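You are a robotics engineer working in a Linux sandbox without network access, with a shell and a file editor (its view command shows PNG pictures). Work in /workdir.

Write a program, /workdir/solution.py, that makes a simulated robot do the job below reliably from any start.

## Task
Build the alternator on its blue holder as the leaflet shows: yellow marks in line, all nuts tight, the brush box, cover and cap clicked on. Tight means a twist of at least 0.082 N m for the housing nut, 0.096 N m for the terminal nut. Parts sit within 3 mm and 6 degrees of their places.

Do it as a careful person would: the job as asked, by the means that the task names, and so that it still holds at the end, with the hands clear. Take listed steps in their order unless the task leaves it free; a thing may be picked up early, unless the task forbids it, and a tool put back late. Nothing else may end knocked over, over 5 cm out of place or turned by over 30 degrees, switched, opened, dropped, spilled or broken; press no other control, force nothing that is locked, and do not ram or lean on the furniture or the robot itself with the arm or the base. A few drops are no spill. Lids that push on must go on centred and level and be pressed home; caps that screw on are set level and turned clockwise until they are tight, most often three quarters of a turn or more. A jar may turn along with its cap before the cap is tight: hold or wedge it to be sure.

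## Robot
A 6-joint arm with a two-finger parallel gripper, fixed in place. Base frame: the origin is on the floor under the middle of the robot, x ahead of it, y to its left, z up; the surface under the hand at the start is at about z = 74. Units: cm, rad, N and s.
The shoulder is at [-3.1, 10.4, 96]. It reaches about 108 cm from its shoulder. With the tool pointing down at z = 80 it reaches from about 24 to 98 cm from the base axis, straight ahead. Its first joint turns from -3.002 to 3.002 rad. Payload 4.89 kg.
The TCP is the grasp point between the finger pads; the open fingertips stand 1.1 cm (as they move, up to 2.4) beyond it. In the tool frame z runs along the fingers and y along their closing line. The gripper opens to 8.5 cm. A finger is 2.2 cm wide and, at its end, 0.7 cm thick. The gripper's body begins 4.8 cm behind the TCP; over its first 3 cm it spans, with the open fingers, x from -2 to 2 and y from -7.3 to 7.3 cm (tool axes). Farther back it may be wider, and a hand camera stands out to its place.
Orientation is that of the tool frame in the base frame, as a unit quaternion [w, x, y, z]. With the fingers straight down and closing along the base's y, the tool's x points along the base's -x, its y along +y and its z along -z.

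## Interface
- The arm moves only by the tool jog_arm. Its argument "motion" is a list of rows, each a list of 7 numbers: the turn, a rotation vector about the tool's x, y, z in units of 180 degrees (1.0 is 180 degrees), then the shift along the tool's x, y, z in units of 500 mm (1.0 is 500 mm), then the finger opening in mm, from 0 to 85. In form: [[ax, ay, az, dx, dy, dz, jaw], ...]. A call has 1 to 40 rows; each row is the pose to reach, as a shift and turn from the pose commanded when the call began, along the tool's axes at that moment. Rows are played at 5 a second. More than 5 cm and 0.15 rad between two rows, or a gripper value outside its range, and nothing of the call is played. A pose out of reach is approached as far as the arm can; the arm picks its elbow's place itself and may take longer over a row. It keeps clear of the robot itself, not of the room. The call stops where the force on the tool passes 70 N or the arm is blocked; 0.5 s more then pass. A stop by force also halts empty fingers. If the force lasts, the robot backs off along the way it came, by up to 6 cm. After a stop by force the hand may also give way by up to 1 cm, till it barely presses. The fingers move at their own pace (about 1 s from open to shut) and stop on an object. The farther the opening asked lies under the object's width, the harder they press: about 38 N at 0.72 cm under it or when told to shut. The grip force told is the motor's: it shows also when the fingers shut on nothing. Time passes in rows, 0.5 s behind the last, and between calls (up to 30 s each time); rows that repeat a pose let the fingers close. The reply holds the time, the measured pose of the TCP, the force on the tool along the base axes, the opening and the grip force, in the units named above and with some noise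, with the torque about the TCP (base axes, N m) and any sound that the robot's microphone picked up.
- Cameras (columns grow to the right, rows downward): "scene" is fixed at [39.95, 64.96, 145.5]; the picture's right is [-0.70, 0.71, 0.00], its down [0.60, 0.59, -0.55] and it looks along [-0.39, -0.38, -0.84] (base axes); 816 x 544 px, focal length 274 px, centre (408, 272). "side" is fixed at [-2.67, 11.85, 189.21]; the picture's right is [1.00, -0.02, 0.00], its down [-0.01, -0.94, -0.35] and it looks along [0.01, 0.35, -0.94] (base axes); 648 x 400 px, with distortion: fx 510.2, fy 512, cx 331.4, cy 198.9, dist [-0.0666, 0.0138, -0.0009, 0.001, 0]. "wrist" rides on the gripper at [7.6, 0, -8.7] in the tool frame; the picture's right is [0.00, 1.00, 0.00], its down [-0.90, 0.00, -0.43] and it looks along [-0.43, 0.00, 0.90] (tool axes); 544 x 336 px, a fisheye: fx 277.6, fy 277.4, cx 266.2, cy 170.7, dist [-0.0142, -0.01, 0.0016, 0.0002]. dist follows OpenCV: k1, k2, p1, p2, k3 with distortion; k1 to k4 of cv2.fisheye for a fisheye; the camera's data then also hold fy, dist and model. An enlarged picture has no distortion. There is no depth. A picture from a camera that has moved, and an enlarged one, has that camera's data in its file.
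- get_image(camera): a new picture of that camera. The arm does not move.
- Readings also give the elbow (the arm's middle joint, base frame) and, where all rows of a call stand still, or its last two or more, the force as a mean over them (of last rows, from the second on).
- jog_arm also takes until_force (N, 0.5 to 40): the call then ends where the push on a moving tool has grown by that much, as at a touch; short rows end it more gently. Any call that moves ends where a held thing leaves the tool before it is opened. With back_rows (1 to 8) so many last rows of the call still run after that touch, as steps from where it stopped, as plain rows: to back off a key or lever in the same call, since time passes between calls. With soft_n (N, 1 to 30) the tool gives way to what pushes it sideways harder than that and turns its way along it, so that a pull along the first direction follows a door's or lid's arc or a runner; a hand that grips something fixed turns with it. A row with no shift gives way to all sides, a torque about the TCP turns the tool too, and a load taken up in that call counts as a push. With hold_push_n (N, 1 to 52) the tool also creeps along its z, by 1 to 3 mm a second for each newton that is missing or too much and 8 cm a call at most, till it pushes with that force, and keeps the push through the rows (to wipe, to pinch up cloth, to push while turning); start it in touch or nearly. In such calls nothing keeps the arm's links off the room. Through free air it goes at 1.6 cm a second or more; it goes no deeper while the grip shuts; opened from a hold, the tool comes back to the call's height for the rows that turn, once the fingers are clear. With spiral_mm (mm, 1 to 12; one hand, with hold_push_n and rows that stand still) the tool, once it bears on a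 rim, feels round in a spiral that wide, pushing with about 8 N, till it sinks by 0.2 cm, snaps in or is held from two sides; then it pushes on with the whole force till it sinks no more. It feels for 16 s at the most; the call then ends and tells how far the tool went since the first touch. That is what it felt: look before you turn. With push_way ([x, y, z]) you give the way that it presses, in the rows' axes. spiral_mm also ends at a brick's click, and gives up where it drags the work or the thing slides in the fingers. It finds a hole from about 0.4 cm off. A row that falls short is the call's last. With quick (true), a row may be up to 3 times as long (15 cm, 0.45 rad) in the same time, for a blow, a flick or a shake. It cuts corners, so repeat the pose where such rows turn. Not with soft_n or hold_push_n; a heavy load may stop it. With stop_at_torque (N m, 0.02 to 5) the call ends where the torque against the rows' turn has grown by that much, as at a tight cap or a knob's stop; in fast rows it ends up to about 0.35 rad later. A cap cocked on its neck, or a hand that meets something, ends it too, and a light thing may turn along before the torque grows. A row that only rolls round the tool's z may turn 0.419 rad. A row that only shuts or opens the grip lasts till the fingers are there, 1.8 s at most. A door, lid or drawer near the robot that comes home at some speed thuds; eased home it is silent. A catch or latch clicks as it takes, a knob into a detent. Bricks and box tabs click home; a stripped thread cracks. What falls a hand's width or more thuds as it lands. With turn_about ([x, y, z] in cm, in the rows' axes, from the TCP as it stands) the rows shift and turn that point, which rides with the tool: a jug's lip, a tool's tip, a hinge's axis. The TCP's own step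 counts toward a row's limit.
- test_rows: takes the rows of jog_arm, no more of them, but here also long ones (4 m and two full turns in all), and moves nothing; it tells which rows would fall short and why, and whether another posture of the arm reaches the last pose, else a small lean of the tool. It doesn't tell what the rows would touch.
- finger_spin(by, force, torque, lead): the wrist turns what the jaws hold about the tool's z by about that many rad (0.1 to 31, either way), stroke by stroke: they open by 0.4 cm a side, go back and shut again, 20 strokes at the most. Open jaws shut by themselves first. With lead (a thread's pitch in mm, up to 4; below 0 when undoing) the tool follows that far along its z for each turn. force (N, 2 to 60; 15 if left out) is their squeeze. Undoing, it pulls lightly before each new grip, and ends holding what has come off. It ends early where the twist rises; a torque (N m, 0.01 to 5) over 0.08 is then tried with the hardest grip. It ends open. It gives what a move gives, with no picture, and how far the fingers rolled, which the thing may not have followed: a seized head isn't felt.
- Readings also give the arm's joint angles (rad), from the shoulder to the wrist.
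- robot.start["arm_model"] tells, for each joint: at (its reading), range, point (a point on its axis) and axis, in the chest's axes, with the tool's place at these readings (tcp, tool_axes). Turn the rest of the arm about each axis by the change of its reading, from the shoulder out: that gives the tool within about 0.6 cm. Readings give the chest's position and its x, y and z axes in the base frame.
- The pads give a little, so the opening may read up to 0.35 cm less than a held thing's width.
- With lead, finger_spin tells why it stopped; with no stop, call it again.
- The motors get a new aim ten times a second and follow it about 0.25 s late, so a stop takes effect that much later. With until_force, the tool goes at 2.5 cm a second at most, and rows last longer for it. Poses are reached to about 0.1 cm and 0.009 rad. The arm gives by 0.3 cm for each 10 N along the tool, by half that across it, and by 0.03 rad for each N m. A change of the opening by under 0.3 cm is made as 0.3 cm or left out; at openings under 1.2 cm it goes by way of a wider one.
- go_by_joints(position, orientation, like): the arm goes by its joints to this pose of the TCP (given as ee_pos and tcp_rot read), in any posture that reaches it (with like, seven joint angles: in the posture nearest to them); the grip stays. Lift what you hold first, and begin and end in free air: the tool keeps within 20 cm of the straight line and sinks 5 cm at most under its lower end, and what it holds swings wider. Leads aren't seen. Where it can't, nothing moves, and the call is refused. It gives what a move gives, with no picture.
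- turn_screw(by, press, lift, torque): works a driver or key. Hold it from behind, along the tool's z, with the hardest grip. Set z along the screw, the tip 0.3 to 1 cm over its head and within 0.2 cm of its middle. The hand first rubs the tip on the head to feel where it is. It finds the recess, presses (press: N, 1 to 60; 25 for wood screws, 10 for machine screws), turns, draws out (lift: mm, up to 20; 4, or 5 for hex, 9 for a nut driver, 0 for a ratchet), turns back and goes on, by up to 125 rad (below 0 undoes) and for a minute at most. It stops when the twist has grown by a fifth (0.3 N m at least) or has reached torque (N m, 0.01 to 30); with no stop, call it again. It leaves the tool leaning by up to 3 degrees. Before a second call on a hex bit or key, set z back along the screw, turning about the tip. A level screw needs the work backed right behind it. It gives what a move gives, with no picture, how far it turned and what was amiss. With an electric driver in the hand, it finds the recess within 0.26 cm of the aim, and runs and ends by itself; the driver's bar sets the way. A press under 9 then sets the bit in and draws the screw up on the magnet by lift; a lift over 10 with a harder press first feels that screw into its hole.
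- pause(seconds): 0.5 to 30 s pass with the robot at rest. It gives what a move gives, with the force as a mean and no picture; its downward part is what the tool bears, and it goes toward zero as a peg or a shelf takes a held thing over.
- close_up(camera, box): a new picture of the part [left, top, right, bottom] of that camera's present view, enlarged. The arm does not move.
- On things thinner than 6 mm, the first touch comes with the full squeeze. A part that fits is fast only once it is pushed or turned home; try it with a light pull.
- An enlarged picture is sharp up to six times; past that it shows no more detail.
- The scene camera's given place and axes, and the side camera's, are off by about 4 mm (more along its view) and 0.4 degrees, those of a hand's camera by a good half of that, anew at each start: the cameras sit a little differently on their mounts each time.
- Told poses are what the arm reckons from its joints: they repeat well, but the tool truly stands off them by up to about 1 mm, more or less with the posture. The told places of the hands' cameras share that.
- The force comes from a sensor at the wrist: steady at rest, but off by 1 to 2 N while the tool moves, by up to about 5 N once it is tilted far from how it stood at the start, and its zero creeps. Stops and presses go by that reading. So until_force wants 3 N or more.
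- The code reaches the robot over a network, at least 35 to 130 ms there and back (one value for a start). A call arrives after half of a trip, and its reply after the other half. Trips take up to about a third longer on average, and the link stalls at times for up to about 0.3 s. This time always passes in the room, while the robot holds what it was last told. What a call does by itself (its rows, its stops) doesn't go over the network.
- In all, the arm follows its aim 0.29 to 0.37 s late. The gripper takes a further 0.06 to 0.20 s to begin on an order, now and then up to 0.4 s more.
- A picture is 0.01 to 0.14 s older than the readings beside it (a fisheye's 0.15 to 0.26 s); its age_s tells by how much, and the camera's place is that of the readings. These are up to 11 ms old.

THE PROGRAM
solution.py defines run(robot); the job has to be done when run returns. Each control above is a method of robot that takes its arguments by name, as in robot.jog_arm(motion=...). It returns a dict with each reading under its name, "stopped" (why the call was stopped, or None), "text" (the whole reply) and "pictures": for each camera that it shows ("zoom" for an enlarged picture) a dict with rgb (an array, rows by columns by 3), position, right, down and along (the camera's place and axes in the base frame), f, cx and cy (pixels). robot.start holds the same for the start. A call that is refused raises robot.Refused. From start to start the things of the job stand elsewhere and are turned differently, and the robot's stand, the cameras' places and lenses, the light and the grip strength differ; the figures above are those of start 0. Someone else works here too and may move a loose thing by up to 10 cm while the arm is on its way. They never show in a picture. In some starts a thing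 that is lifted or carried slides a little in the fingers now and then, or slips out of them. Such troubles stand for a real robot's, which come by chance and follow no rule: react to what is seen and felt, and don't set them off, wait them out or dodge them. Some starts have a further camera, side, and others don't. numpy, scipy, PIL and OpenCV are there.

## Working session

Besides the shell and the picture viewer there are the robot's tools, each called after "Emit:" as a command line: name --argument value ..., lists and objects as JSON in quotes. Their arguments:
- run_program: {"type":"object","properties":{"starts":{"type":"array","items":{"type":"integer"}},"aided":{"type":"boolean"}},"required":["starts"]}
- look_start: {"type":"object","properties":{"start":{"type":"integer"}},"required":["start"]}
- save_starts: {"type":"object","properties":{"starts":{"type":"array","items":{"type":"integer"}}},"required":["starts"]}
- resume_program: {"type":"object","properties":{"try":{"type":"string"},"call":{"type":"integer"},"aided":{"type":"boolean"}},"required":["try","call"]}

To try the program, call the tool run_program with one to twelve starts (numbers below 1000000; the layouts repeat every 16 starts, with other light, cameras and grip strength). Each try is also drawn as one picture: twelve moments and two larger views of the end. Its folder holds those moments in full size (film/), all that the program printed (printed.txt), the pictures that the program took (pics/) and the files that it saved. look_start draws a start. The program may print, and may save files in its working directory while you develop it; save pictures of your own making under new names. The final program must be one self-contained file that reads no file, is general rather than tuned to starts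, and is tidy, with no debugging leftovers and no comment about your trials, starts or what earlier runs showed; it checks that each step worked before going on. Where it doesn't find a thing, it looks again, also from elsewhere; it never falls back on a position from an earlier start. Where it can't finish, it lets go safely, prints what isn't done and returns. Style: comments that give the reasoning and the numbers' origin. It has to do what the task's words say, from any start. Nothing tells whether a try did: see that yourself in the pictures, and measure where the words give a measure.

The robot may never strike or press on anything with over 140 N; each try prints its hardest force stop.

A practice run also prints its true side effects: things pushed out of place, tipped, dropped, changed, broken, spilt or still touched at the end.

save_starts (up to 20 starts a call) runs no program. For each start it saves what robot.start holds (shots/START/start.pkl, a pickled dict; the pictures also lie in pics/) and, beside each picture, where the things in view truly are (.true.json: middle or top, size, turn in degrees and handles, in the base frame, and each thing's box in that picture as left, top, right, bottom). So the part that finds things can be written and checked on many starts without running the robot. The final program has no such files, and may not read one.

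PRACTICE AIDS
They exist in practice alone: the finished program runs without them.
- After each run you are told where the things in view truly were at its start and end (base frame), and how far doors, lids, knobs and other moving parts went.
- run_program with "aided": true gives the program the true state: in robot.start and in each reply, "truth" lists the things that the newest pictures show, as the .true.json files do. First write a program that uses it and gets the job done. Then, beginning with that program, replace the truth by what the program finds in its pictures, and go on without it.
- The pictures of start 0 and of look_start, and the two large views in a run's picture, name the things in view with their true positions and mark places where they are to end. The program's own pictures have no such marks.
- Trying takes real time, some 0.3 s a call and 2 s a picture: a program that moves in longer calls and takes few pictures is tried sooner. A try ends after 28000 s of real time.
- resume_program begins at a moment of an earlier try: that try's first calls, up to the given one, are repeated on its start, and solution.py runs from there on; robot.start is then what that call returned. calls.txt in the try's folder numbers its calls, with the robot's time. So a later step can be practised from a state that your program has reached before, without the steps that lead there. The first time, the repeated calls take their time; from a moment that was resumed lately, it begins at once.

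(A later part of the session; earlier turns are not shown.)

Emit:
run_program --starts '[100,101,102,103,104,105,106,107]'

```text
start 100: the program ran to its end; ended at 1419 s after 799 calls; force stops 0; side effects: none; picture: runs/039_start100/film.png
truly, at the start (base frame, cm): drive end housing middle [26.3, 56.8, 78.9], turned -110.0 degrees; large bearing middle [35.9, 30.0, 74.5], turned 34.0 degrees; wound stator middle [8.5, 66.7, 76.2], turned 21.0 degrees; small rotor middle [43.3, 39.0, 80.9], turned 39.0 degrees; small bearing middle [34.1, 48.3, 74.4], turned 125.0 degrees; bearing sleeve middle [28.0, 40.4, 74.5], turned 32.0 degrees; slip ring housing middle [34.9, 86.1, 79.0], turned 154.0 degrees; small rectifier middle [64.6, 39.7, 75.0], turned -37.0 degrees; blue regulator middle [41.9, 21.6, 75.0], turned 125.0 degrees; terminal bush middle [33.4, 34.5, 75.2], turned 37.0 degrees; housing nut middle [72.1, 23.1, 74.5], turned 40.0 degrees; housing nut middle [50.7, 58.2, 74.5], turned 101.0 degrees; housing nut middle [51.7, 27.4, 74.5], turned 124.0 degrees; housing nut middle [58.9, 31.9, 74.5], turned 165.0 degrees; brush box middle [56.7, 14.4, 75.0], turned -92.0 degrees; end cover middle [82.9, 33.9, 76.3], turned -21.0 degrees
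truly, at the end (base frame, cm): drive end housing middle [45.6, 48.7, 82.5], turned -45.0 degrees; large bearing middle [45.4, 48.9, 78.6], turned 67.0 degrees; wound stator middle [45.4, 48.9, 81.8], turned -8.0 degrees; small rotor middle [45.4, 48.9, 81.9], turned 49.0 degrees; small bearing middle [45.4, 48.9, 85.0], turned 134.0 degrees; bearing sleeve middle [45.4, 48.9, 85.0], turned 33.0 degrees; slip ring housing middle [45.4, 48.9, 87.5], turned -45.0 degrees; small rectifier middle [46.4, 49.8, 87.1], turned -45.0 degrees; blue regulator middle [43.0, 46.4, 87.1], turned 135.0 degrees; terminal bush middle [46.8, 45.6, 89.2], turned 45.0 degrees; housing nut middle [46.1, 42.8, 86.6], turned 53.0 degrees; housing nut middle [51.5, 48.9, 86.6], turned -63.0 degrees; housing nut middle [45.4, 55.0, 86.6], turned -156.0 degrees; housing nut middle [39.3, 49.6, 86.6], turned -92.0 degrees; brush box middle [44.9, 48.4, 88.2], turned -45.0 degrees; end cover middle [45.4, 48.9, 88.4], turned -45.0 degrees
ed terminal nut 1.4 [ 0.72 -0.36  0.48] [ 0.031  0.022 -0.05 ] lean 0.0
[720 1265s] grip terminal nut [35.75  42.453 74.032] -0.137 tilt 0.001 sup 0.97 d=[0.031 0.036 0.02 ] r=[ 0.     0.001 -0.012]
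[725 1274s] hand terminal nut [46.824 45.78  95.306] 1.699 tilt 0.003 sup 0.93 d=[0. 0. 0.] r=[0. 0. 0.]
[727 1275s] stud stud [46.8   45.594 92.507] -0.0 tilt 0.000 sup 0.98 d=[-0.049 -0.095  0.   ] r=[-0. -0. -0.]
[729 1279s] lowered depth 0.799 tips 17.455 F [ 1.2 -0.1  0.7] T [0.05 0.14 0.  ] w 1.4 stopped in row 9: the force on 
[730 1283s]   stroke 5.28 z 16.924 w 1.4 F [ 1.3 -3.8  5. ] T 0.0  
[732 1293s]   stroke 5.24 z 16.820 w 1.4 F [ 2.6 -3.5 -0.1] T 0.0  
[734 1302s]   stroke 5.24 z 16.715 w 1.4 F [-0.1 -3.4  0.3] T 0.0  
[736 1310s]   stroke 5.23 z 16.611 w 1.4 F [ 0.2 -3.3  0.2] T -0.01  
[738 1319s]   stroke 5.24 z 16.507 w 1.4 F [ 0.6 -0.8  0. ] T 0.0  
[740 1329s]   stroke 5.24 z 16.403 w 1.4 F [ 2.3 -3.7 -0.3] T -0.01  
[742 1337s]   stroke 5.24 z 16.299 w 1.4 F [ 3.9 -1.1  0.1] T 0.0  
[744 1345s]   stroke 1.10 z 16.277 w 1.4 F [ 1.  -0.4  0.4] T -0.11 stopped in row 5: the torque grew by the 
[752 1354s] CONFIRM terminal nut [ 3.315 -1.354 16.333] off [-0.032  0.066  0.05 ] tilt 0.011 yaw 0.005 sup [0.708 0.712 0.559 0.54 ]
[760 1368s]   stroke 0.20 z 16.283 w 1.4 F [ 0.4 -0.3 -0.1] T 0.16  
[761 1369s]   stroke 0.05 z 16.282 w 1.43 F [ 0.7 -0.9  0. ] T 0.17  
[761 1369s] tight terminal nut -0.01 [0.   0.17 0.18] 0.249
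[769 1378s] CONFIRM terminal nut [ 3.336 -1.386 16.421] off [-0.039  0.028  0.133] tilt 0.004 yaw 0.026 sup [0.74  0.726 0.523 0.554]
Done: terminal nut.
[773 1384s] look cap [64.102 21.303 74.023] -0.0 tilt 0.000 sup 0.99 
[776 1391s] gripped cap 1.48 [ 0.52 -0.41  0.22] [ 0.038 -0.023  0.05 ] lean 0.0
[777 1391s] grip cap [64.097 21.268 74.019] 2.356 tilt 0.001 sup 0.92 d=[0.021 0.028 0.004] r=[-0.001  0.    -0.   ]
[781 1398s] hand cap [46.793 45.578 95.425] 1.985 tilt 0.003 sup 0.85 d=[0. 0. 0.] r=[0. 0. 0.]
[783 1399s] stud stud [46.79  45.634 92.507] -0.0 tilt 0.000 sup 0.89 d=[-0.059 -0.055  0.   ] r=[-0. -0. -0.]
[785 1402s] lowered depth 0.238 tips 18.137 F [ 0.4 -0.7  0.6] T [0.08 0.1  0.  ] w 1.48 stopped in row 7: the force on 
[786 1404s] SOUND heard: snap
[786 1404s] pressed depth 0.118 tips 18.017 F [-2.8  -4.02 17.2 ] T [-0.05  0.21  0.01] w 1.48  snap
[795 1415s] CONFIRM cap [ 3.326 -1.347 17.48 ] off [-0.006  0.023  0.054] tilt 0.004 yaw 0.000 sup [0.616 0.61  0.429 0.403]
Done: cap.
The alternator is built.

start 101: the program ran to its end; ended at 1442 s after 807 calls; force stops 0; side effects: none; picture: runs/039_start101/film.png
truly, at the start (base frame, cm): drive end housing middle [25.7, 49.1, 78.9], turned -112.0 degrees; large bearing middle [40.1, 43.5, 74.5], turned 120.0 degrees; wound stator middle [16.0, 65.5, 76.2], turned -136.0 degrees; small rotor middle [33.1, 66.3, 80.9], turned -34.0 degrees; small bearing middle [49.9, 35.7, 74.4], turned -69.0 degrees; bearing sleeve middle [46.4, 69.3, 74.5], turned -126.0 degrees; slip ring housing middle [23.9, 91.6, 79.0], turned 107.0 degrees; small rectifier middle [58.7, 44.7, 75.0], turned -36.0 degrees; blue regulator middle [64.4, 26.0, 75.0], turned 162.0 degrees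; terminal bush middle [76.2, 52.8, 75.2], turned -62.0 degrees; housing nut middle [52.0, 40.7, 74.5], turned -141.0 degrees; housing nut middle [64.9, 50.7, 74.5], turned -14.0 degrees; housing nut middle [53.7, 31.3, 74.5], turned -29.0 degrees; housing nut middle [62.8, 54.3, 74.5], turned -51.0 degrees; brush box middle [42.1, 28.4, 75.0], turned 137.0 degrees; end cover middle [85.2, 48.2, 76.3], turned -36.0 degrees
truly, at the end (base frame, cm): drive end housing middle [45.6, 55.8, 82.5], turned -45.0 degrees; large bearing middle [45.4, 55.9, 78.6], turned 121.0 degrees; wound stator middle [45.4, 55.9, 81.8], turned -152.0 degrees; small rotor middle [45.4, 55.9, 81.9], turned -30.0 degrees; small bearing middle [45.4, 55.9, 85.0], turned -54.0 degrees; bearing sleeve middle [45.4, 56.0, 85.0], turned -125.0 degrees; slip ring housing middle [45.5, 56.0, 87.5], turned -45.0 degrees; small rectifier middle [46.3, 56.9, 87.1], turned -45.0 degrees; blue regulator middle [42.9, 53.4, 87.1], turned 135.0 degrees; terminal bush middle [46.8, 52.6, 89.2], turned -84.0 degrees; housing nut middle [51.6, 55.9, 86.6], turned 135.0 degrees; housing nut middle [45.4, 62.1, 86.6], turned 27.0 degrees; housing nut middle [39.3, 56.7, 86.6], turned 97.0 degrees; housing nut middle [46.1, 49.8, 86.6], turned -65.0 degrees; brush box middle [45.0, 55.5, 88.2], turned -46.0 degrees; end cover middle [45.5, 56.0, 88.4], turned -45.0 degrees
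0.575 tilt 0.000 sup 0.97 d=[ 0.011 -0.041 -0.003] r=[-0.     0.     0.003]
[731 1298s] hand terminal nut [46.82  52.733 95.305] 1.787 tilt 0.004 sup 0.94 d=[0. 0. 0.] r=[0. 0. 0.]
[733 1299s] stud stud [46.849 52.633 92.577] -0.0 tilt 0.000 sup 0.98 d=[-0.048 -0.105  0.   ] r=[ 0. -0. -0.]
[735 1303s] lowered depth 0.798 tips 17.505 F [0.1 2.2 0.7] T [-0.31  0.04 -0.01] w 1.4 stopped in row 10: the force o 
[736 1307s]   stroke 5.30 z 16.923 w 1.4 F [1.2 2.3 3.5] T 0.01  
[738 1316s]   stroke 5.24 z 16.819 w 1.4 F [ 0.6  1.4 -1.4] T -0.03  
[740 1324s]   stroke 5.24 z 16.715 w 1.4 F [-0.4  2.3  1. ] T 0.0  
[742 1333s]   stroke 5.24 z 16.610 w 1.4 F [1.4 4.5 0.7] T 0.01  
[744 1342s]   stroke 5.23 z 16.506 w 1.4 F [1.3 5.9 0.2] T 0.0  
[746 1351s]   stroke 5.24 z 16.402 w 1.4 F [2.1 5.4 0.9] T 0.0  
[748 1359s]   stroke 5.24 z 16.298 w 1.4 F [0.1 2.6 1.4] T 0.0  
[750 1366s]   stroke 1.05 z 16.277 w 1.4 F [1.6 2.3 1.1] T -0.08 stopped in row 5: the torque grew by the 
[758 1375s] CONFIRM terminal nut [ 3.347 -1.32  16.343] off [-0.018  0.035  0.061] tilt 0.009 yaw 0.015 sup [0.756 0.754 0.545 0.512]
[766 1389s]   stroke 0.19 z 16.294 w 1.4 F [0.7 2.  1. ] T 0.17  
[767 1390s]   stroke 0.05 z 16.293 w 1.43 F [-0.2  2.3  0.8] T 0.15  
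[768 1390s]   stroke 0.05 z 16.292 w 1.43 F [1.  2.4 1. ] T 0.16  
[769 1391s]   stroke 0.05 z 16.291 w 1.43 F [0.4 1.7 0.7] T 0.19  
[769 1391s] tight terminal nut -0.013 [0.    0.183 0.163 0.173 0.203] 0.349
[777 1400s] CONFIRM terminal nut [ 3.364 -1.333 16.358] off [-0.016  0.013  0.062] tilt 0.000 yaw 0.043 sup [0.708 0.738 0.518 0.567]
Done: terminal nut.
[781 1406s] look cap [69.822 33.635 74.111] -0.0 tilt 0.000 sup 0.94 
[784 1413s] gripped cap 1.48 [0.4  2.83 1.15] [-0.042 -0.015  0.012] lean 0.0
[785 1413s] grip cap [69.81  33.595 74.084] 2.618 tilt 0.003 sup 0.92 d=[0.009 0.041 0.027] r=[-0.    -0.003  0.   ]
[789 1420s] hand cap [46.912 52.725 95.563] 1.982 tilt 0.002 sup 0.91 d=[0. 0. 0.] r=[0. 0. 0.]
[791 1421s] stud stud [46.818 52.624 92.577] 0.0 tilt 0.000 sup 0.91 d=[-0.079 -0.114  0.   ] r=[ 0. -0.  0.]
[793 1424s] lowered depth 0.257 tips 18.087 F [1.1 2.4 2. ] T [-0.32  0.13  0.01] w 1.48 stopped in row 7: the force on 
[794 1427s] SOUND heard: snap
[794 1427s] pressed depth -0.333 tips 17.497 F [-1.66  0.7  14.76] T [-0.47  0.15 -0.01] w 1.48  snap
[803 1437s] CONFIRM cap [ 3.377 -1.309 17.448] off [0.042 0.029 0.023] tilt 0.002 yaw 0.000 sup [0.54  0.547 0.541 0.386]
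Done: cap.
The alternator is built.

start 102: the program ran to its end; ended at 1638 s after 901 calls; force stops 0; side effects: none; picture: runs/039_start102/film.png
truly, at the start (base frame, cm): drive end housing middle [20.9, 56.2, 78.9], turned 122.0 degrees; large bearing middle [60.4, 30.1, 74.5], turned -85.0 degrees; wound stator middle [12.6, 77.4, 76.2], turned 174.0 degrees; small rotor middle [47.7, 63.5, 80.9], turned -44.0 degrees; small bearing middle [74.3, 27.9, 74.4], turned 131.0 degrees; bearing sleeve middle [58.1, 13.1, 74.5], turned 154.0 degrees; slip ring housing middle [38.1, 88.4, 79.0], turned 87.0 degrees; small rectifier middle [67.6, 43.3, 75.0], turned 53.0 degrees; blue regulator middle [49.6, 26.8, 75.0], turned -50.0 degrees; terminal bush middle [64.2, 23.6, 75.2], turned 141.0 degrees; housing nut middle [39.6, 32.8, 74.5], turned -46.0 degrees; housing nut middle [59.7, 57.3, 74.5], turned 1.0 degrees; housing nut middle [33.9, 32.9, 74.5], turned -127.0 degrees; housing nut middle [35.6, 51.2, 74.5], turned -53.0 degrees; brush box middle [38.8, 43.4, 75.0], turned -85.0 degrees; end cover middle [85.9, 29.9, 76.3], turned 129.0 degrees
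truly, at the end (base frame, cm): drive end housing middle [49.1, 52.2, 82.5], turned -45.0 degrees; large bearing middle [48.9, 52.4, 78.6], turned -50.0 degrees; wound stator middle [49.0, 52.5, 81.8], turned 163.0 degrees; small rotor middle [48.9, 52.5, 81.9], turned -31.0 degrees; small bearing middle [48.9, 52.5, 85.0], turned 160.0 degrees; bearing sleeve middle [49.0, 52.4, 85.0], turned -162.0 degrees; slip ring housing middle [49.0, 52.4, 87.5], turned -45.0 degrees; small rectifier middle [49.9, 53.3, 87.1], turned -45.0 degrees; blue regulator middle [46.3, 49.9, 87.1], turned -45.0 degrees; terminal bush middle [50.4, 49.1, 89.2], turned 178.0 degrees; housing nut middle [55.1, 52.4, 86.6], turned -147.0 degrees; housing nut middle [49.7, 46.3, 86.6], turned 168.0 degrees; housing nut middle [42.8, 53.2, 86.6], turned 148.0 degrees; brush box middle [48.5, 51.9, 88.2], turned -45.0 degrees; end cover middle [49.0, 52.4, 88.4], turned -45.0 degrees; terminal nut middle [50.3, 49.1, 90.9], turned -41.0 degrees
0.015] lean 0.0
[822 1485s] grip terminal nut [65.537 34.55  74.033] -0.195 tilt 0.001 sup 0.98 d=[0.004 0.002 0.004] r=[-0.     0.001  0.001]
[826 1492s] hand terminal nut [50.271 48.973 95.262] 1.711 tilt 0.006 sup 0.96 d=[0. 0. 0.] r=[0. 0. 0.]
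[828 1493s] stud stud [50.322 49.054 92.507] 0.0 tilt 0.000 sup 0.98 d=[0.063 0.056 0.   ] r=[-0. -0.  0.]
[830 1497s] lowered depth 0.835 tips 17.455 F [0.9 0.1 0.3] T [0.01 0.08 0.01] w 1.4 stopped in row 10: the force o 
[831 1501s]   stroke 5.30 z 16.960 w 1.4 F [-2.   1.2  2.7] T 0.02  
[833 1510s]   stroke 5.24 z 16.855 w 1.4 F [-0.2  5.9 -0.7] T 0.0  
[835 1519s]   stroke 5.24 z 16.751 w 1.4 F [ 0.9  7.9 -0.4] T 0.0  
[837 1528s]   stroke 5.23 z 16.647 w 1.4 F [-0.5  6.4 -0.2] T 0.01  
[839 1536s]   stroke 5.24 z 16.543 w 1.4 F [ 1.7  8.2 -0.3] T 0.01  
[841 1545s]   stroke 5.23 z 16.439 w 1.4 F [-0.5  6.6 -0.6] T 0.02  
[843 1554s]   stroke 5.23 z 16.335 w 1.4 F [-0.5  5.8 -0.6] T 0.02  
[845 1562s]   stroke 1.06 z 16.313 w 1.4 F [ 1.8 -1.6 -1.1] T -0.06 stopped in row 5: the torque grew by the 
[853 1571s] CONFIRM terminal nut [ 3.374 -1.383 16.334] off [-0.01   0.008  0.028] tilt 0.009 yaw 0.008 sup [0.849 0.846 0.586 0.635]
[861 1584s]   stroke 0.20 z 16.298 w 1.4 F [-1.5  1.6 -0.1] T 0.17  
[862 1585s]   stroke 0.05 z 16.297 w 1.4 F [-1.6  2.5  0.3] T 0.18  
[863 1586s]   stroke 0.05 z 16.296 w 1.43 F [-1.   2.2 -0.4] T 0.19  
[863 1586s] tight terminal nut 0.01 [0.   0.16 0.17 0.18] 0.299
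[871 1595s] CONFIRM terminal nut [ 3.334 -1.392 16.28 ] off [-0.045  0.03  -0.008] tilt 0.002 yaw 0.016 sup [0.795 0.795 0.586 0.588]
Done: terminal nut.
[875 1602s] look cap [70.945 12.095 74.032] -0.0 tilt 0.000 sup 0.92 
[878 1608s] gripped cap 1.49 [ 0.05  0.07 -0.19] [ 0.005 -0.035 -0.028] lean 0.0
[879 1608s] grip cap [70.906 12.041 73.992] 2.094 tilt 0.000 sup 0.88 d=[0.027 0.06  0.04 ] r=[ 0. -0.  0.]
[883 1616s] hand cap [50.206 48.992 95.471] 1.966 tilt 0.001 sup 0.87 d=[0. 0. 0.] r=[0. 0. 0.]
[885 1617s] stud stud [50.341 49.037 92.507] 0.0 tilt 0.000 sup 0.87 d=[0.081 0.039 0.   ] r=[ 0. -0.  0.]
[887 1621s] SOUND heard: snap
[887 1621s] lowered depth 0.105 tips 17.957 F [-1.2  0.1 -1.9] T [0.04 0.02 0.01] w 1.49 stopped in row 7: the force on snap
[888 1623s] pressed depth -0.355 tips 17.497 F [-3.37 -2.09 14.98] T [-0.01  0.07  0.03] w 1.49  
[897 1634s] CONFIRM cap [ 3.361 -1.404 17.437] off [-0.053  0.022  0.024] tilt 0.004 yaw -0.000 sup [0.582 0.584 0.551 0.46 ]
Done: cap.
The alternator is built.

start 103: the program ran to its end; ended at 1381 s after 751 calls; force stops 0; side effects: none; picture: runs/039_start103/film.png
truly, at the start (base frame, cm): drive end housing middle [39.9, 41.2, 78.9], turned -139.0 degrees; large bearing middle [59.9, 30.3, 74.5], turned -156.0 degrees; wound stator middle [30.5, 73.7, 76.2], turned -25.0 degrees; small rotor middle [57.7, 53.3, 80.9], turned -96.0 degrees; small bearing middle [70.0, 22.7, 74.4], turned -44.0 degrees; bearing sleeve middle [77.0, 24.9, 74.5], turned 55.0 degrees; slip ring housing middle [34.9, 58.1, 79.0], turned -38.0 degrees; small rectifier middle [72.3, 38.5, 75.0], turned 153.0 degrees; blue regulator middle [84.4, 24.6, 75.0], turned -38.0 degrees; terminal bush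 middle [61.6, 9.0, 75.2], turned 177.0 degrees; housing nut middle [80.7, 28.2, 74.5], turned 114.0 degrees; housing nut middle [48.0, 23.5, 74.5], turned -12.0 degrees; housing nut middle [65.1, 18.9, 74.5], turned -165.0 degrees; housing nut middle [69.2, 49.6, 74.5], turned 50.0 degrees; brush box middle [62.7, 0.5, 75.0], turned 81.0 degrees; end cover middle [95.5, 31.0, 76.3], turned 64.0 degrees
truly, at the end (base frame, cm): drive end housing middle [56.2, 45.2, 82.5], turned -45.0 degrees; large bearing middle [56.0, 45.4, 78.6], turned -142.0 degrees; wound stator middle [56.0, 45.4, 81.8], turned -54.0 degrees; small rotor middle [55.9, 45.4, 81.9], turned -89.0 degrees; small bearing middle [56.0, 45.4, 85.0], turned -13.0 degrees; bearing sleeve middle [56.0, 45.4, 85.0], turned 98.0 degrees; slip ring housing middle [56.0, 45.4, 87.5], turned -45.0 degrees; small rectifier middle [56.9, 46.3, 87.1], turned -45.0 degrees; blue regulator middle [53.4, 42.9, 87.1], turned -45.0 degrees; terminal bush middle [57.5, 42.1, 89.2], turned -145.0 degrees; housing nut middle [49.9, 46.1, 86.6], turned -33.0 degrees; housing nut middle [56.0, 51.5, 86.6], turned 12.0 degrees; housing nut middle [56.7, 39.3, 86.6], turned 174.0 degrees; housing nut middle [62.1, 45.4, 86.6], turned 108.0 degrees; brush box middle [55.5, 44.9, 88.2], turned -46.0 degrees; end cover middle [56.0, 45.4, 88.4], turned -45.0 degrees
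nut 1.4 [-1.19 -0.78 -0.27] [-0.071 -0.005 -0.041] lean 0.0
[673 1229s] grip terminal nut [76.206 31.044 74.009] -2.651 tilt 0.001 sup 0.97 d=[ 0.024 -0.027  0.014] r=[ 0.001  0.001 -0.009]
[677 1240s] hand terminal nut [57.406 42.097 95.363] 1.562 tilt 0.001 sup 0.94 d=[0. 0. 0.] r=[0. 0. 0.]
[679 1241s] stud stud [57.376 42.047 92.517] -0.0 tilt 0.000 sup 1.00 d=[ 0.009 -0.066  0.   ] r=[-0. -0. -0.]
[681 1245s] lowered depth 0.807 tips 17.405 F [-0.9 -0.6 -0.4] T [ 0.13 -0.21  0.  ] w 1.4 stopped in row 9: the force on 
[682 1249s]   stroke 5.29 z 16.932 w 1.4 F [-1.5 -1.2  3.4] T 0.02  
[684 1258s]   stroke 5.23 z 16.828 w 1.4 F [-1.1 -0.5 -0.8] T 0.0  
[686 1267s]   stroke 5.24 z 16.723 w 1.4 F [-1.1 -0.8 -3.2] T -0.01  
[688 1276s]   stroke 5.25 z 16.619 w 1.4 F [ 0.   2.1 -0.9] T 0.01  
[690 1284s]   stroke 5.23 z 16.515 w 1.4 F [ 0.   2.3 -0.7] T 0.02  
[692 1293s]   stroke 5.23 z 16.411 w 1.4 F [ 0.1  3.4 -1.2] T -0.01  
[694 1302s]   stroke 5.25 z 16.306 w 1.4 F [-0.4  2.8 -0.8] T 0.02  
[696 1308s]   stroke 1.08 z 16.285 w 1.4 F [-0.5 -1.8 -0.4] T -0.11 stopped in row 5: the torque grew by the 
[704 1318s] CONFIRM terminal nut [ 3.317 -1.356 16.355] off [-0.011  0.041  0.063] tilt 0.007 yaw -0.003 sup [0.684 0.73  0.548 0.521]
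[712 1332s]   stroke 0.20 z 16.304 w 1.4 F [-1.3 -0.7 -1.2] T 0.2  
[713 1332s]   stroke 0.04 z 16.304 w 1.4 F [-1.1 -0.3 -0.7] T 0.2  
[713 1332s] tight terminal nut 0.013 [0.    0.187 0.187] 0.249
[721 1342s] CONFIRM terminal nut [ 3.313 -1.405 16.379] off [-0.048  0.009  0.07 ] tilt 0.008 yaw 0.016 sup [0.856 0.852 0.54  0.598]
Done: terminal nut.
[725 1347s] look cap [65.562 34.52  74.042] -0.0 tilt 0.000 sup 0.96 
[728 1353s] gripped cap 1.48 [-1.06 -0.15 -0.79] [ 0.028 -0.02   0.051] lean 0.0
[729 1353s] grip cap [65.557 34.481 74.009] 2.618 tilt 0.001 sup 0.80 d=[0.015 0.036 0.033] r=[-0.001 -0.001  0.   ]
[733 1359s] hand cap [57.396 42.201 95.489] 1.974 tilt 0.002 sup 0.74 d=[0. 0. 0.] r=[0. 0. 0.]
[735 1360s] stud stud [57.34  42.023 92.517] 0.0 tilt 0.000 sup 0.93 d=[-0.028 -0.09   0.   ] r=[-0. -0.  0.]
[737 1364s] lowered depth 0.252 tips 18.107 F [-0.9 -0.3 -0.1] T [ 0.07 -0.21 -0.01] w 1.48 stopped in row 7: the force on 
[738 1366s] SOUND heard: snap
[738 1366s] pressed depth -0.448 tips 17.407 F [-3.25 -1.75 14.11] T [ 0.06 -0.07 -0.01] w 1.48  snap
[747 1376s] CONFIRM cap [ 3.318 -1.358 17.54 ] off [0.027 0.062 0.114] tilt 0.005 yaw -0.000 sup [0.626 0.636 0.64  0.442]
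Done: cap.
The alternator is built.

start 104: the program ran to its end; ended at 1514 s after 869 calls; force stops 0; side effects: none; picture: runs/039_start104/film.png
truly, at the start (base frame, cm): drive end housing middle [42.8, 14.5, 78.9], turned -118.0 degrees; large bearing middle [51.6, -39.1, 74.5], turned 8.0 degrees; wound stator middle [56.5, 33.2, 76.2], turned -67.0 degrees; small rotor middle [51.1, -3.3, 80.9], turned 19.0 degrees; small bearing middle [50.4, -50.5, 74.4], turned 145.0 degrees; bearing sleeve middle [55.8, -31.9, 74.5], turned 100.0 degrees; slip ring housing middle [65.6, 16.4, 79.0], turned -91.0 degrees; small rectifier middle [64.2, -31.8, 75.0], turned 96.0 degrees; blue regulator middle [50.3, -29.0, 75.0], turned -46.0 degrees; terminal bush middle [38.2, -49.7, 75.2], turned 71.0 degrees; housing nut middle [53.9, -23.5, 74.5], turned 9.0 degrees; housing nut middle [75.7, -37.6, 74.5], turned 12.0 degrees; housing nut middle [57.2, -44.5, 74.5], turned -9.0 degrees; housing nut middle [46.7, -13.7, 74.5], turned 145.0 degrees; brush box middle [42.8, -47.7, 75.0], turned 6.0 degrees; end cover middle [81.7, -47.6, 76.3], turned -28.0 degrees
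truly, at the end (base frame, cm): drive end housing middle [61.7, -12.7, 82.5], turned -90.0 degrees; large bearing middle [61.7, -12.5, 78.6], turned 38.0 degrees; wound stator middle [61.7, -12.4, 81.8], turned -113.0 degrees; small rotor middle [61.7, -12.5, 81.9], turned -6.0 degrees; small bearing middle [61.7, -12.5, 85.0], turned 174.0 degrees; bearing sleeve middle [61.7, -12.5, 85.0], turned 115.0 degrees; slip ring housing middle [61.7, -12.4, 87.5], turned -91.0 degrees; small rectifier middle [62.9, -12.4, 87.1], turned -90.0 degrees; blue regulator middle [58.1, -12.4, 87.1], turned -90.0 degrees; terminal bush middle [60.3, -15.8, 89.2], turned 108.0 degrees; housing nut middle [66.0, -16.8, 86.6], turned 142.0 degrees; housing nut middle [57.9, -7.6, 86.6], turned 85.0 degrees; housing nut middle [57.9, -17.3, 86.6], turned 179.0 degrees; housing nut middle [66.0, -8.1, 86.6], turned -49.0 degrees; brush box middle [61.0, -12.5, 88.2], turned -89.0 degrees; end cover middle [61.7, -12.4, 88.4], turned -90.0 degrees
rminal nut 1.4 [1.35 0.35 0.64] [0.038 0.015 0.024] lean 0.0
[788 1362s] grip terminal nut [ 48.263 -21.468  74.034] -2.994 tilt 0.001 sup 0.97 d=[-0.002  0.062 -0.006] r=[-0.001  0.001 -0.   ]
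[793 1372s] hand terminal nut [ 60.293 -15.747  95.269] 0.556 tilt 0.001 sup 0.94 d=[0. 0. 0.] r=[0. 0. 0.]
[795 1373s] stud stud [ 60.321 -15.721  92.507] 0.0 tilt 0.000 sup 1.00 d=[-0.036  0.075  0.   ] r=[-0.  0.  0.]
[797 1377s] lowered depth 0.792 tips 17.485 F [1.  0.5 0.9] T [-0.12  0.09  0.02] w 1.4 stopped in row 10: the force o 
[798 1381s]   stroke 5.29 z 16.917 w 1.4 F [ 0.9 -0.5  3.1] T 0.03  
[800 1389s]   stroke 5.24 z 16.813 w 1.4 F [-0.8 -4.   0.3] T 0.02  
[802 1399s]   stroke 5.24 z 16.708 w 1.4 F [ 1.   0.1 -2.9] T -0.01  
[804 1408s]   stroke 5.23 z 16.604 w 1.4 F [0.9 0.3 0. ] T 0.02  
[806 1417s]   stroke 5.24 z 16.500 w 1.4 F [ 2.8 -2.8  0.6] T 0.02  
[808 1426s]   stroke 5.23 z 16.396 w 1.4 F [ 3.3 -2.8 -0.2] T 0.03  
[810 1436s]   stroke 5.24 z 16.292 w 1.4 F [ 1.8 -2.5  0.7] T 0.02  
[812 1442s]   stroke 1.06 z 16.270 w 1.4 F [ 0.7 -0.2  0.2] T -0.09 stopped in row 5: the torque grew by the 
[820 1451s] CONFIRM terminal nut [ 3.283 -1.352 16.361] off [ 0.022 -0.003  0.089] tilt 0.005 yaw 0.004 sup [0.765 0.772 0.504 0.542]
[828 1464s]   stroke 0.19 z 16.316 w 1.4 F [ 0.8 -0.6  0.5] T 0.19  
[829 1465s]   stroke 0.05 z 16.315 w 1.4 F [0.5 0.2 0.1] T 0.18  
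[829 1465s] tight terminal nut 0.0 [0.   0.19 0.18] 0.249
[837 1475s] CONFIRM terminal nut [ 3.289 -1.374 16.366] off [ 0.001 -0.009  0.049] tilt 0.003 yaw 0.002 sup [0.767 0.77  0.534 0.574]
Done: terminal nut.
[842 1480s] look cap [ 45.5   -34.979  74.01 ] 0.0 tilt 0.000 sup 0.90 
[846 1487s] gripped cap 1.48 [1.04 0.68 0.99] [ 0.04  -0.031  0.033] lean 0.0
[847 1487s] grip cap [ 45.485 -34.978  73.997] 1.309 tilt 0.001 sup 0.92 d=[0.003 0.014 0.013] r=[-0.    -0.001 -0.   ]
[851 1493s] hand cap [ 60.365 -15.791  95.5  ] 1.188 tilt 0.003 sup 0.84 d=[0. 0. 0.] r=[0. 0. 0.]
[853 1494s] stud stud [ 60.307 -15.745  92.507] -0.0 tilt 0.000 sup 0.92 d=[-0.05   0.051  0.   ] r=[-0. -0. -0.]
[855 1498s] lowered depth 0.233 tips 18.077 F [0.7 0.1 1.4] T [-0.05  0.07  0.01] w 1.48 stopped in row 7: the force on 
[856 1500s] SOUND heard: snap
[856 1500s] pressed depth 0.113 tips 17.957 F [-2.21  2.32 17.13] T [-0.04  0.14  0.01] w 1.48  snap
[865 1510s] CONFIRM cap [ 3.259 -1.351 17.454] off [0.038 0.044 0.032] tilt 0.004 yaw 0.000 sup [0.735 0.737 0.718 0.432]
Done: cap.
The alternator is built.

start 105: the program ran to its end; ended at 1421 s after 814 calls; force stops 0; side effects: none; picture: runs/039_start105/film.png
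truly, at the start (base frame, cm): drive end housing middle [45.9, 14.4, 78.9], turned 10.0 degrees; large bearing middle [48.0, -2.9, 74.5], turned 64.0 degrees; wound stator middle [42.8, 46.4, 76.2], turned -58.0 degrees; small rotor middle [69.2, 4.9, 80.9], turned -163.0 degrees; small bearing middle [31.6, -17.8, 74.4], turned -130.0 degrees; bearing sleeve middle [54.2, -7.4, 74.5], turned 102.0 degrees; slip ring housing middle [76.7, 43.6, 79.0], turned -45.0 degrees; small rectifier middle [70.3, -13.0, 75.0], turned -90.0 degrees; blue regulator middle [50.6, -27.5, 75.0], turned 14.0 degrees; terminal bush middle [67.6, -39.9, 75.2], turned 99.0 degrees; housing nut middle [33.4, 2.8, 74.5], turned 141.0 degrees; housing nut middle [61.1, -14.5, 74.5], turned 51.0 degrees; housing nut middle [43.6, -10.6, 74.5], turned 40.0 degrees; housing nut middle [60.1, -34.4, 74.5], turned -129.0 degrees; brush box middle [51.0, 3.3, 75.0], turned -158.0 degrees; end cover middle [79.1, -31.0, 76.3], turned 44.0 degrees
truly, at the end (base frame, cm): drive end housing middle [61.7, 7.3, 82.5], turned -90.0 degrees; large bearing middle [61.7, 7.5, 78.6], turned 81.0 degrees; wound stator middle [61.7, 7.5, 81.8], turned -103.0 degrees; small rotor middle [61.7, 7.5, 81.9], turned -165.0 degrees; small bearing middle [61.7, 7.5, 85.0], turned -70.0 degrees; bearing sleeve middle [61.7, 7.5, 85.0], turned 117.0 degrees; slip ring housing middle [61.7, 7.5, 87.5], turned -90.0 degrees; small rectifier middle [63.0, 7.5, 87.1], turned -90.0 degrees; blue regulator middle [58.1, 7.5, 87.1], turned 90.0 degrees; terminal bush middle [60.4, 4.2, 89.2], turned 79.0 degrees; housing nut middle [66.0, 11.9, 86.6], turned -82.0 degrees; housing nut middle [66.0, 3.2, 86.6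], turned 136.0 degrees; housing nut middle [57.9, 12.4, 86.6], turned 167.0 degrees; housing nut middle [57.9, 2.7, 86.6], turned -171.0 degrees; brush box middle [61.0, 7.5, 88.2], turned -91.0 degrees; end cover middle [61.7, 7.5, 88.4], turned -90.0 degrees
t 0.000 sup 0.96 d=[-0.02  0.01  0.  ] r=[-0.  0.  0.]
[739 1276s] lowered depth 0.800 tips 17.465 F [0.3 0.  0.5] T [0.   0.01 0.02] w 1.4 stopped in row 9: the force on 
[740 1280s]   stroke 5.30 z 16.925 w 1.4 F [-0.6 -1.3  4.7] T 0.01  
[742 1290s]   stroke 5.23 z 16.821 w 1.4 F [ 0.9  0.1 -0.4] T 0.0  
[744 1299s]   stroke 5.25 z 16.716 w 1.4 F [ 0.1 -2.5 -0.3] T 0.0  
[746 1308s]   stroke 5.24 z 16.612 w 1.4 F [-0.5 -2.2  0.6] T 0.0  
[748 1317s]   stroke 5.24 z 16.508 w 1.4 F [-1.  -2.4 -0.1] T 0.01  
[750 1326s]   stroke 5.24 z 16.404 w 1.4 F [-1.  -4.  -0.5] T 0.02  
[752 1335s]   stroke 5.24 z 16.299 w 1.4 F [-3.5 -2.3 -0.3] T 0.0  
[754 1342s]   stroke 0.96 z 16.280 w 1.4 F [ 1.3  1.1 -0.4] T -0.06 stopped in row 5: the torque grew by the 
[762 1352s] CONFIRM terminal nut [ 3.295 -1.307 16.349] off [0.026 0.025 0.062] tilt 0.007 yaw -0.001 sup [0.744 0.741 0.5   0.6  ]
[770 1366s]   stroke 0.20 z 16.298 w 1.4 F [0.2 0.  0.2] T 0.13  
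[771 1367s]   stroke 0.05 z 16.297 w 1.4 F [ 0.3  0.3 -0.1] T 0.12  
[772 1368s]   stroke 0.07 z 16.296 w 1.4 F [-0.1  0.  -0.4] T 0.16  
[773 1368s]   stroke 0.05 z 16.295 w 1.44 F [0.7 0.4 0.3] T 0.2  
[774 1369s]   stroke 0.05 z 16.294 w 1.44 F [ 0.2  0.  -0.2] T 0.17  
[775 1370s]   stroke 0.05 z 16.293 w 1.48 F [ 0.3 -0.8  0.2] T 0.21  
[776 1371s]   stroke 0.05 z 16.292 w 1.48 F [ 0.6 -0.1 -0.3] T 0.18  
[776 1371s] tight terminal nut 0.01 [0.   0.12 0.11 0.15 0.19 0.16 0.2  0.17] 0.522
[784 1381s] CONFIRM terminal nut [ 3.303 -1.301 16.417] off [0.031 0.017 0.118] tilt 0.004 yaw 0.031 sup [0.689 0.681 0.578 0.512]
Done: terminal nut.
[788 1387s] look cap [ 72.044 -20.374  74.03 ] 0.0 tilt 0.000 sup 0.91 
[791 1393s] gripped cap 1.48 [ 0.74 -0.19  0.  ] [ 0.006 -0.026 -0.017] lean 0.0
[792 1393s] grip cap [ 72.058 -20.397  74.004] 1.571 tilt 0.002 sup 0.86 d=[ 0.022 -0.014  0.026] r=[-0.002 -0.001 -0.001]
[796 1399s] hand cap [60.371  4.251 95.51 ] 1.191 tilt 0.004 sup 0.83 d=[0. 0. 0.] r=[0. 0. 0.]
[798 1400s] stud stud [60.353  4.177 92.497] -0.0 tilt 0.000 sup 0.82 d=[-0.032 -0.042  0.   ] r=[-0. -0. -0.]
[800 1404s] lowered depth 0.293 tips 18.077 F [0.3 0.2 0.1] T [ 0.03  0.01 -0.01] w 1.48 stopped in row 7: the force on 
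[801 1406s] SOUND heard: snap
[801 1406s] pressed depth -0.037 tips 17.747 F [-2.95  1.9  16.08] T [0.05 0.19 0.01] w 1.48  snap
[810 1417s] CONFIRM cap [ 3.301 -1.307 17.527] off [0.036 0.069 0.1  ] tilt 0.005 yaw -0.000 sup [0.736 0.728 0.72  0.437]
Done: cap.
The alternator is built.

start 106: the program ran to its end; ended at 1445 s after 808 calls; force stops 0; side effects: none; picture: runs/039_start106/film.png
truly, at the start (base frame, cm): drive end housing middle [17.7, 46.8, 78.9], turned 28.0 degrees; large bearing middle [54.5, 35.7, 74.5], turned 78.0 degrees; wound stator middle [5.2, 65.5, 76.2], turned 3.0 degrees; small rotor middle [49.2, 58.7, 80.9], turned 70.0 degrees; small bearing middle [35.6, 61.1, 74.4], turned 170.0 degrees; bearing sleeve middle [37.9, 37.8, 74.5], turned -36.0 degrees; slip ring housing middle [27.8, 81.3, 79.0], turned 116.0 degrees; small rectifier middle [65.1, 42.3, 75.0], turned 136.0 degrees; blue regulator middle [29.8, 35.7, 75.0], turned -171.0 degrees; terminal bush middle [85.7, 28.3, 75.2], turned -107.0 degrees; housing nut middle [72.0, 35.0, 74.5], turned 52.0 degrees; housing nut middle [73.7, 38.3, 74.5], turned -11.0 degrees; housing nut middle [60.0, 20.5, 74.5], turned -167.0 degrees; housing nut middle [49.4, 21.6, 74.5], turned 59.0 degrees; brush box middle [62.0, 27.5, 75.0], turned -132.0 degrees; end cover middle [56.5, 2.0, 76.3], turned -126.0 degrees
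truly, at the end (base frame, cm): drive end housing middle [45.6, 48.7, 82.5], turned -45.0 degrees; large bearing middle [45.4, 48.9, 78.6], turned 109.0 degrees; wound stator middle [45.5, 48.9, 81.8], turned -42.0 degrees; small rotor middle [45.4, 48.9, 81.9], turned 67.0 degrees; small bearing middle [45.4, 48.9, 85.0], turned 171.0 degrees; bearing sleeve middle [45.5, 48.9, 85.0], turned -38.0 degrees; slip ring housing middle [45.5, 48.9, 87.5], turned -45.0 degrees; small rectifier middle [46.4, 49.7, 87.1], turned -46.0 degrees; blue regulator middle [43.0, 46.3, 87.1], turned 135.0 degrees; terminal bush middle [46.9, 45.6, 89.2], turned -41.0 degrees; housing nut middle [46.2, 42.8, 86.6], turned 56.0 degrees; housing nut middle [39.3, 49.6, 86.6], turned 88.0 degrees; housing nut middle [45.4, 55.0, 86.6], turned -99.0 degrees; housing nut middle [51.6, 48.9, 86.6], turned -50.0 degrees; brush box middle [45.0, 48.4, 88.2], turned -46.0 degrees; end cover middle [45.5, 48.9, 88.4], turned -45.0 degrees
ped terminal nut 1.4 [-0.18 -0.43  0.1 ] [ 0.028 -0.015 -0.034] lean 0.0
[729 1291s] grip terminal nut [31.991 43.92  74.04 ] 0.454 tilt 0.001 sup 0.95 d=[ 0.013 -0.037  0.016] r=[0.    0.001 0.002]
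[734 1297s] hand terminal nut [46.892 45.506 95.238] 1.696 tilt 0.003 sup 0.94 d=[0. 0. 0.] r=[0. 0. 0.]
[736 1299s] stud stud [46.907 45.55  92.497] 0.0 tilt 0.000 sup 0.97 d=[ 0.01  -0.014  0.   ] r=[-0. -0.  0.]
[738 1302s] lowered depth 0.772 tips 17.465 F [-0.2  0.1  0.4] T [ 0.03 -0.08  0.01] w 1.4 stopped in row 9: the force on 
[739 1306s]   stroke 5.30 z 16.896 w 1.4 F [-0.8  2.4  2.4] T 0.02  
[741 1316s]   stroke 5.24 z 16.792 w 1.4 F [-0.6  5.5 -0.5] T 0.02  
[743 1326s]   stroke 5.23 z 16.688 w 1.4 F [-0.8  5.5 -0.3] T 0.02  
[745 1334s]   stroke 5.22 z 16.584 w 1.4 F [-1.   5.6 -0.4] T 0.02  
[747 1344s]   stroke 5.24 z 16.480 w 1.4 F [-0.7  4.8 -0.1] T 0.02  
[749 1354s]   stroke 5.24 z 16.375 w 1.4 F [ 1.8  5.9 -0.1] T 0.01  
[751 1363s]   stroke 5.23 z 16.271 w 1.4 F [-0.8  5.5 -0.2] T 0.02  
[753 1370s]   stroke 1.11 z 16.249 w 1.4 F [ 0.5 -1.7 -0.5] T -0.07 stopped in row 5: the torque grew by the 
[761 1380s] CONFIRM terminal nut [ 3.395 -1.293 16.361] off [-0.02   0.018  0.112] tilt 0.009 yaw 0.006 sup [0.831 0.831 0.574 0.573]
[769 1394s]   stroke 0.19 z 16.318 w 1.4 F [-0.1 -0.1  0.1] T 0.2  
[770 1394s]   stroke 0.05 z 16.317 w 1.4 F [-0.3 -0.7  0. ] T 0.26  
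[770 1394s] tight terminal nut 0.013 [0.    0.187 0.247] 0.249
[778 1404s] CONFIRM terminal nut [ 3.398 -1.309 16.394] off [-0.029  0.005  0.078] tilt 0.004 yaw 0.011 sup [0.846 0.848 0.541 0.595]
Done: terminal nut.
[782 1410s] look cap [75.461 32.121 74.016] -0.0 tilt 0.000 sup 0.92 
[785 1416s] gripped cap 1.48 [-0.44 -0.15 -0.07] [0.029 0.019 0.028] lean 0.0
[786 1416s] grip cap [75.473 32.136 74.008] 2.356 tilt 0.001 sup 0.87 d=[-0.003 -0.019  0.007] r=[-0.001 -0.001  0.   ]
[790 1423s] hand cap [46.95  45.576 95.464] 1.969 tilt 0.005 sup 0.86 d=[0. 0. 0.] r=[0. 0. 0.]
[792 1424s] stud stud [46.909 45.512 92.497] 0.0 tilt 0.000 sup 0.84 d=[ 0.012 -0.052  0.   ] r=[ 0. -0.  0.]
[794 1428s] lowered depth 0.237 tips 18.127 F [0.  0.  0.7] T [0.02 0.   0.01] w 1.48 stopped in row 7: the force on 
[795 1430s] SOUND heard: snap
[795 1430s] pressed depth -0.113 tips 17.777 F [-2.33 -1.85 15.99] T [0.06 0.05 0.02] w 1.48  snap
[804 1440s] CONFIRM cap [ 3.402 -1.306 17.489] off [-0.025  0.043  0.069] tilt 0.003 yaw 0.000 sup [0.804 0.809 0.812 0.464]
Done: cap.
The alternator is built.

start 107: the program ran to its end; ended at 1542 s after 853 calls; force stops 0; side effects: none; picture: runs/039_start107/film.png
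truly, at the start (base frame, cm): drive end housing middle [52.3, 11.9, 78.9], turned 83.0 degrees; large bearing middle [52.2, -1.3, 74.5], turned -14.0 degrees; wound stator middle [47.7, 33.3, 76.2], turned 15.0 degrees; small rotor middle [65.8, 15.4, 80.9], turned 8.0 degrees; small bearing middle [49.7, -50.5, 74.4], turned 56.0 degrees; bearing sleeve middle [38.7, -3.8, 74.5], turned -116.0 degrees; slip ring housing middle [70.2, 29.4, 79.0], turned 160.0 degrees; small rectifier middle [70.3, -31.6, 75.0], turned 8.0 degrees; blue regulator middle [53.4, -19.8, 75.0], turned 71.0 degrees; terminal bush middle [49.3, -37.6, 75.2], turned 81.0 degrees; housing nut middle [62.6, -36.9, 74.5], turned 175.0 degrees; housing nut middle [54.9, -25.8, 74.5], turned -110.0 degrees; housing nut middle [43.2, -11.3, 74.5], turned 102.0 degrees; housing nut middle [49.9, -12.5, 74.5], turned -111.0 degrees; brush box middle [62.7, -48.7, 75.0], turned -72.0 degrees; end cover middle [78.2, -44.7, 76.3], turned -125.0 degrees
truly, at the end (base frame, cm): drive end housing middle [61.7, -7.8, 82.5], turned -90.0 degrees; large bearing middle [61.7, -7.5, 78.6], turned 26.0 degrees; wound stator middle [61.7, -7.5, 81.8], turned -28.0 degrees; small rotor middle [61.7, -7.5, 81.9], turned -15.0 degrees; small bearing middle [61.7, -7.5, 85.0], turned 86.0 degrees; bearing sleeve middle [61.8, -7.5, 85.0], turned -131.0 degrees; slip ring housing middle [61.8, -7.5, 87.5], turned -90.0 degrees; small rectifier middle [63.0, -7.4, 87.1], turned -90.0 degrees; blue regulator middle [58.1, -7.5, 87.1], turned 90.0 degrees; terminal bush middle [60.4, -10.8, 89.2], turned 105.0 degrees; housing nut middle [57.9, -12.4, 86.6], turned -174.0 degrees; housing nut middle [57.9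, -2.7, 86.6], turned 29.0 degrees; housing nut middle [66.1, -3.2, 86.6], turned 22.0 degrees; housing nut middle [66.1, -11.9, 86.6], turned -25.0 degrees; brush box middle [61.1, -7.5, 88.2], turned -89.0 degrees; end cover middle [61.8, -7.5, 88.4], turned -90.0 degrees
76  0.43 -0.13] [ 0.008 -0.033  0.023] lean 0.0
[774 1380s] grip terminal nut [ 60.192 -25.565  74.035] 2.036 tilt 0.000 sup 0.97 d=[0.014 0.039 0.004] r=[-0.     0.    -0.009]
[779 1393s] hand terminal nut [ 60.529 -10.694  95.298] 0.637 tilt 0.001 sup 0.96 d=[0. 0. 0.] r=[0. 0. 0.]
[781 1395s] stud stud [ 60.529 -10.797  92.537] 0.0 tilt 0.000 sup 1.00 d=[ 0.052 -0.044  0.   ] r=[-0. -0.  0.]
[783 1399s] lowered depth 0.792 tips 17.465 F [0.9 0.  0.1] T [0.06 0.17 0.  ] w 1.39 stopped in row 9: the force on 
[784 1402s]   stroke 5.29 z 16.916 w 1.39 F [-1.5  2.   4.2] T 0.01  
[786 1412s]   stroke 5.23 z 16.812 w 1.39 F [4.3 0.6 0.2] T -0.01  
[788 1420s]   stroke 5.24 z 16.708 w 1.39 F [ 1.6 -0.3  0. ] T -0.01  
[790 1430s]   stroke 5.24 z 16.604 w 1.39 F [ 1.4 -0.8 -2.4] T -0.02  
[792 1440s]   stroke 5.23 z 16.500 w 1.39 F [ 0.7 -0.9 -0.4] T 0.0  
[794 1449s]   stroke 5.24 z 16.395 w 1.39 F [ 1.  -0.2  0.1] T 0.02  
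[796 1458s]   stroke 5.23 z 16.291 w 1.39 F [ 1.6 -0.6 -0.6] T 0.0  
[798 1465s]   stroke 1.08 z 16.270 w 1.39 F [1.6 0.7 0.1] T -0.08 stopped in row 5: the torque grew by the 
[806 1475s] CONFIRM terminal nut [ 3.332 -1.265 16.367] off [0.008 0.044 0.095] tilt 0.003 yaw 0.037 sup [0.834 0.831 0.555 0.612]
[814 1489s]   stroke 0.19 z 16.321 w 1.39 F [ 1.4 -0.4  0.2] T 0.17  
[815 1490s]   stroke 0.05 z 16.320 w 1.45 F [ 1.2 -0.6 -0.3] T 0.17  
[815 1490s] tight terminal nut 0.003 [0.    0.167 0.167] 0.249
[823 1500s] CONFIRM terminal nut [ 3.313 -1.263 16.292] off [ 0.009  0.063 -0.03 ] tilt 0.010 yaw 0.015 sup [0.832 0.832 0.541 0.582]
Done: terminal nut.
[827 1505s] look cap [ 63.769 -23.428  74.076] 0.0 tilt 0.000 sup 0.92 
[830 1512s] gripped cap 1.48 [ 2.15 -0.59 -0.07] [ 0.041 -0.022 -0.043] lean 0.0
[831 1512s] grip cap [ 63.85  -23.465  74.037] 1.571 tilt 0.002 sup 0.88 d=[ 0.037 -0.081  0.039] r=[-0.    -0.002 -0.   ]
[835 1519s] hand cap [ 60.523 -10.722  95.456] 1.189 tilt 0.002 sup 0.90 d=[0. 0. 0.] r=[0. 0. 0.]
[837 1520s] stud stud [ 60.497 -10.793  92.537] -0.0 tilt 0.000 sup 0.84 d=[ 0.019 -0.04   0.   ] r=[-0. -0. -0.]
[839 1524s] SOUND heard: snap
[839 1524s] lowered depth 0.170 tips 17.987 F [ 1.7 -2.  -1.6] T [0.12 0.13 0.01] w 1.48 stopped in row 7: the force on snap
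[840 1526s] pressed depth -0.400 tips 17.417 F [-2.4   0.58 14.4 ] T [ 0.13  0.34 -0.01] w 1.48  
[849 1537s] CONFIRM cap [ 3.337 -1.268 17.517] off [0.036 0.035 0.095] tilt 0.008 yaw 0.000 sup [0.893 0.893 0.893 0.502]
Done: cap.
The alternator is built.
```

```bash
cd /workdir; for d in runs/039_*; do echo == $d; grep -E "^(Trying|Looking|Stopped)|spiral|make room|SOUND heard: [^s]|missing \['" $d/printed.txt | cut -c1-130; done; python3 -c "
from PIL import Image; print(Image.open('tmp/leaf.png').size, Image.open('runs/039_start102/film.png').size)"
```

```text
== runs/039_start100
[39 75s] make room rotor
[55 102s] make room small bearing
[75 129s] make room housing nut
[642 1153s] spiral depth 0.192 tips 14.260 F [-1.05 -0.19  6.79] T [0.05 0.02 0.  ] w 3.67 stopped in row 6: it sank and  
== runs/039_start101
[41 80s] make room rotor
[56 107s] make room housing nut
[76 134s] make room housing nut
[414 778s] spiral depth 0.617 tips 12.974 F [0.8  1.43 7.26] T [-0.08  0.09  0.  ] w 1.2 stopped in row 6: it sank and  
[633 1151s] spiral depth 0.170 tips 14.280 F [-0.99  0.7   6.5 ] T [-0.28  0.12  0.  ] w 3.67 stopped in row 6: it sank and  
== runs/039_start102
[38 77s] make room rotor
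[53 104s] make room housing nut
Trying again: the arm did not get through: stopped in row 7: the held thing left the tool; the commanded pose is now the measured 
[150 276s] SOUND heard: thud
Trying again: the arm did not get through: stopped in row 9: the held thing left the tool; the commanded pose is now the measured 
Trying again: the arm did not get through: stopped in row 7: the held thing left the tool; the commanded pose is now the measured 
== runs/039_start103
[37 78s] make room rotor
[356 694s] spiral depth 0.640 tips 13.014 F [-1.53 -1.93  6.5 ] T [ 0.07 -0.15 -0.03] w 1.19 stopped in row 6: it sank and  
== runs/039_start104
[44 85s] make room rotor
Trying again: the arm did not get through: stopped in row 7: the held thing left the tool; the commanded pose is now the measured 
== runs/039_start105
[42 79s] make room rotor
[60 116s] make room brush box
== runs/039_start106
[40 78s] make room rotor
[55 106s] make room rectifier
[75 136s] make room terminal nut
[681 1230s] spiral depth 0.242 tips 15.534 F [-0.76  0.38  7.76] T [0.12 0.01 0.  ] w 2.07 stopped in row 6: it sank and  
Trying again: the bush stopped 0.3 cm short of its seat.
== runs/039_start107
[42 84s] make room large bearing
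Trying again: the fingers did not get the slip ring housing.
Trying again: the slip ring housing is not where it was.
(2064, 1632) (1280, 1000)
```

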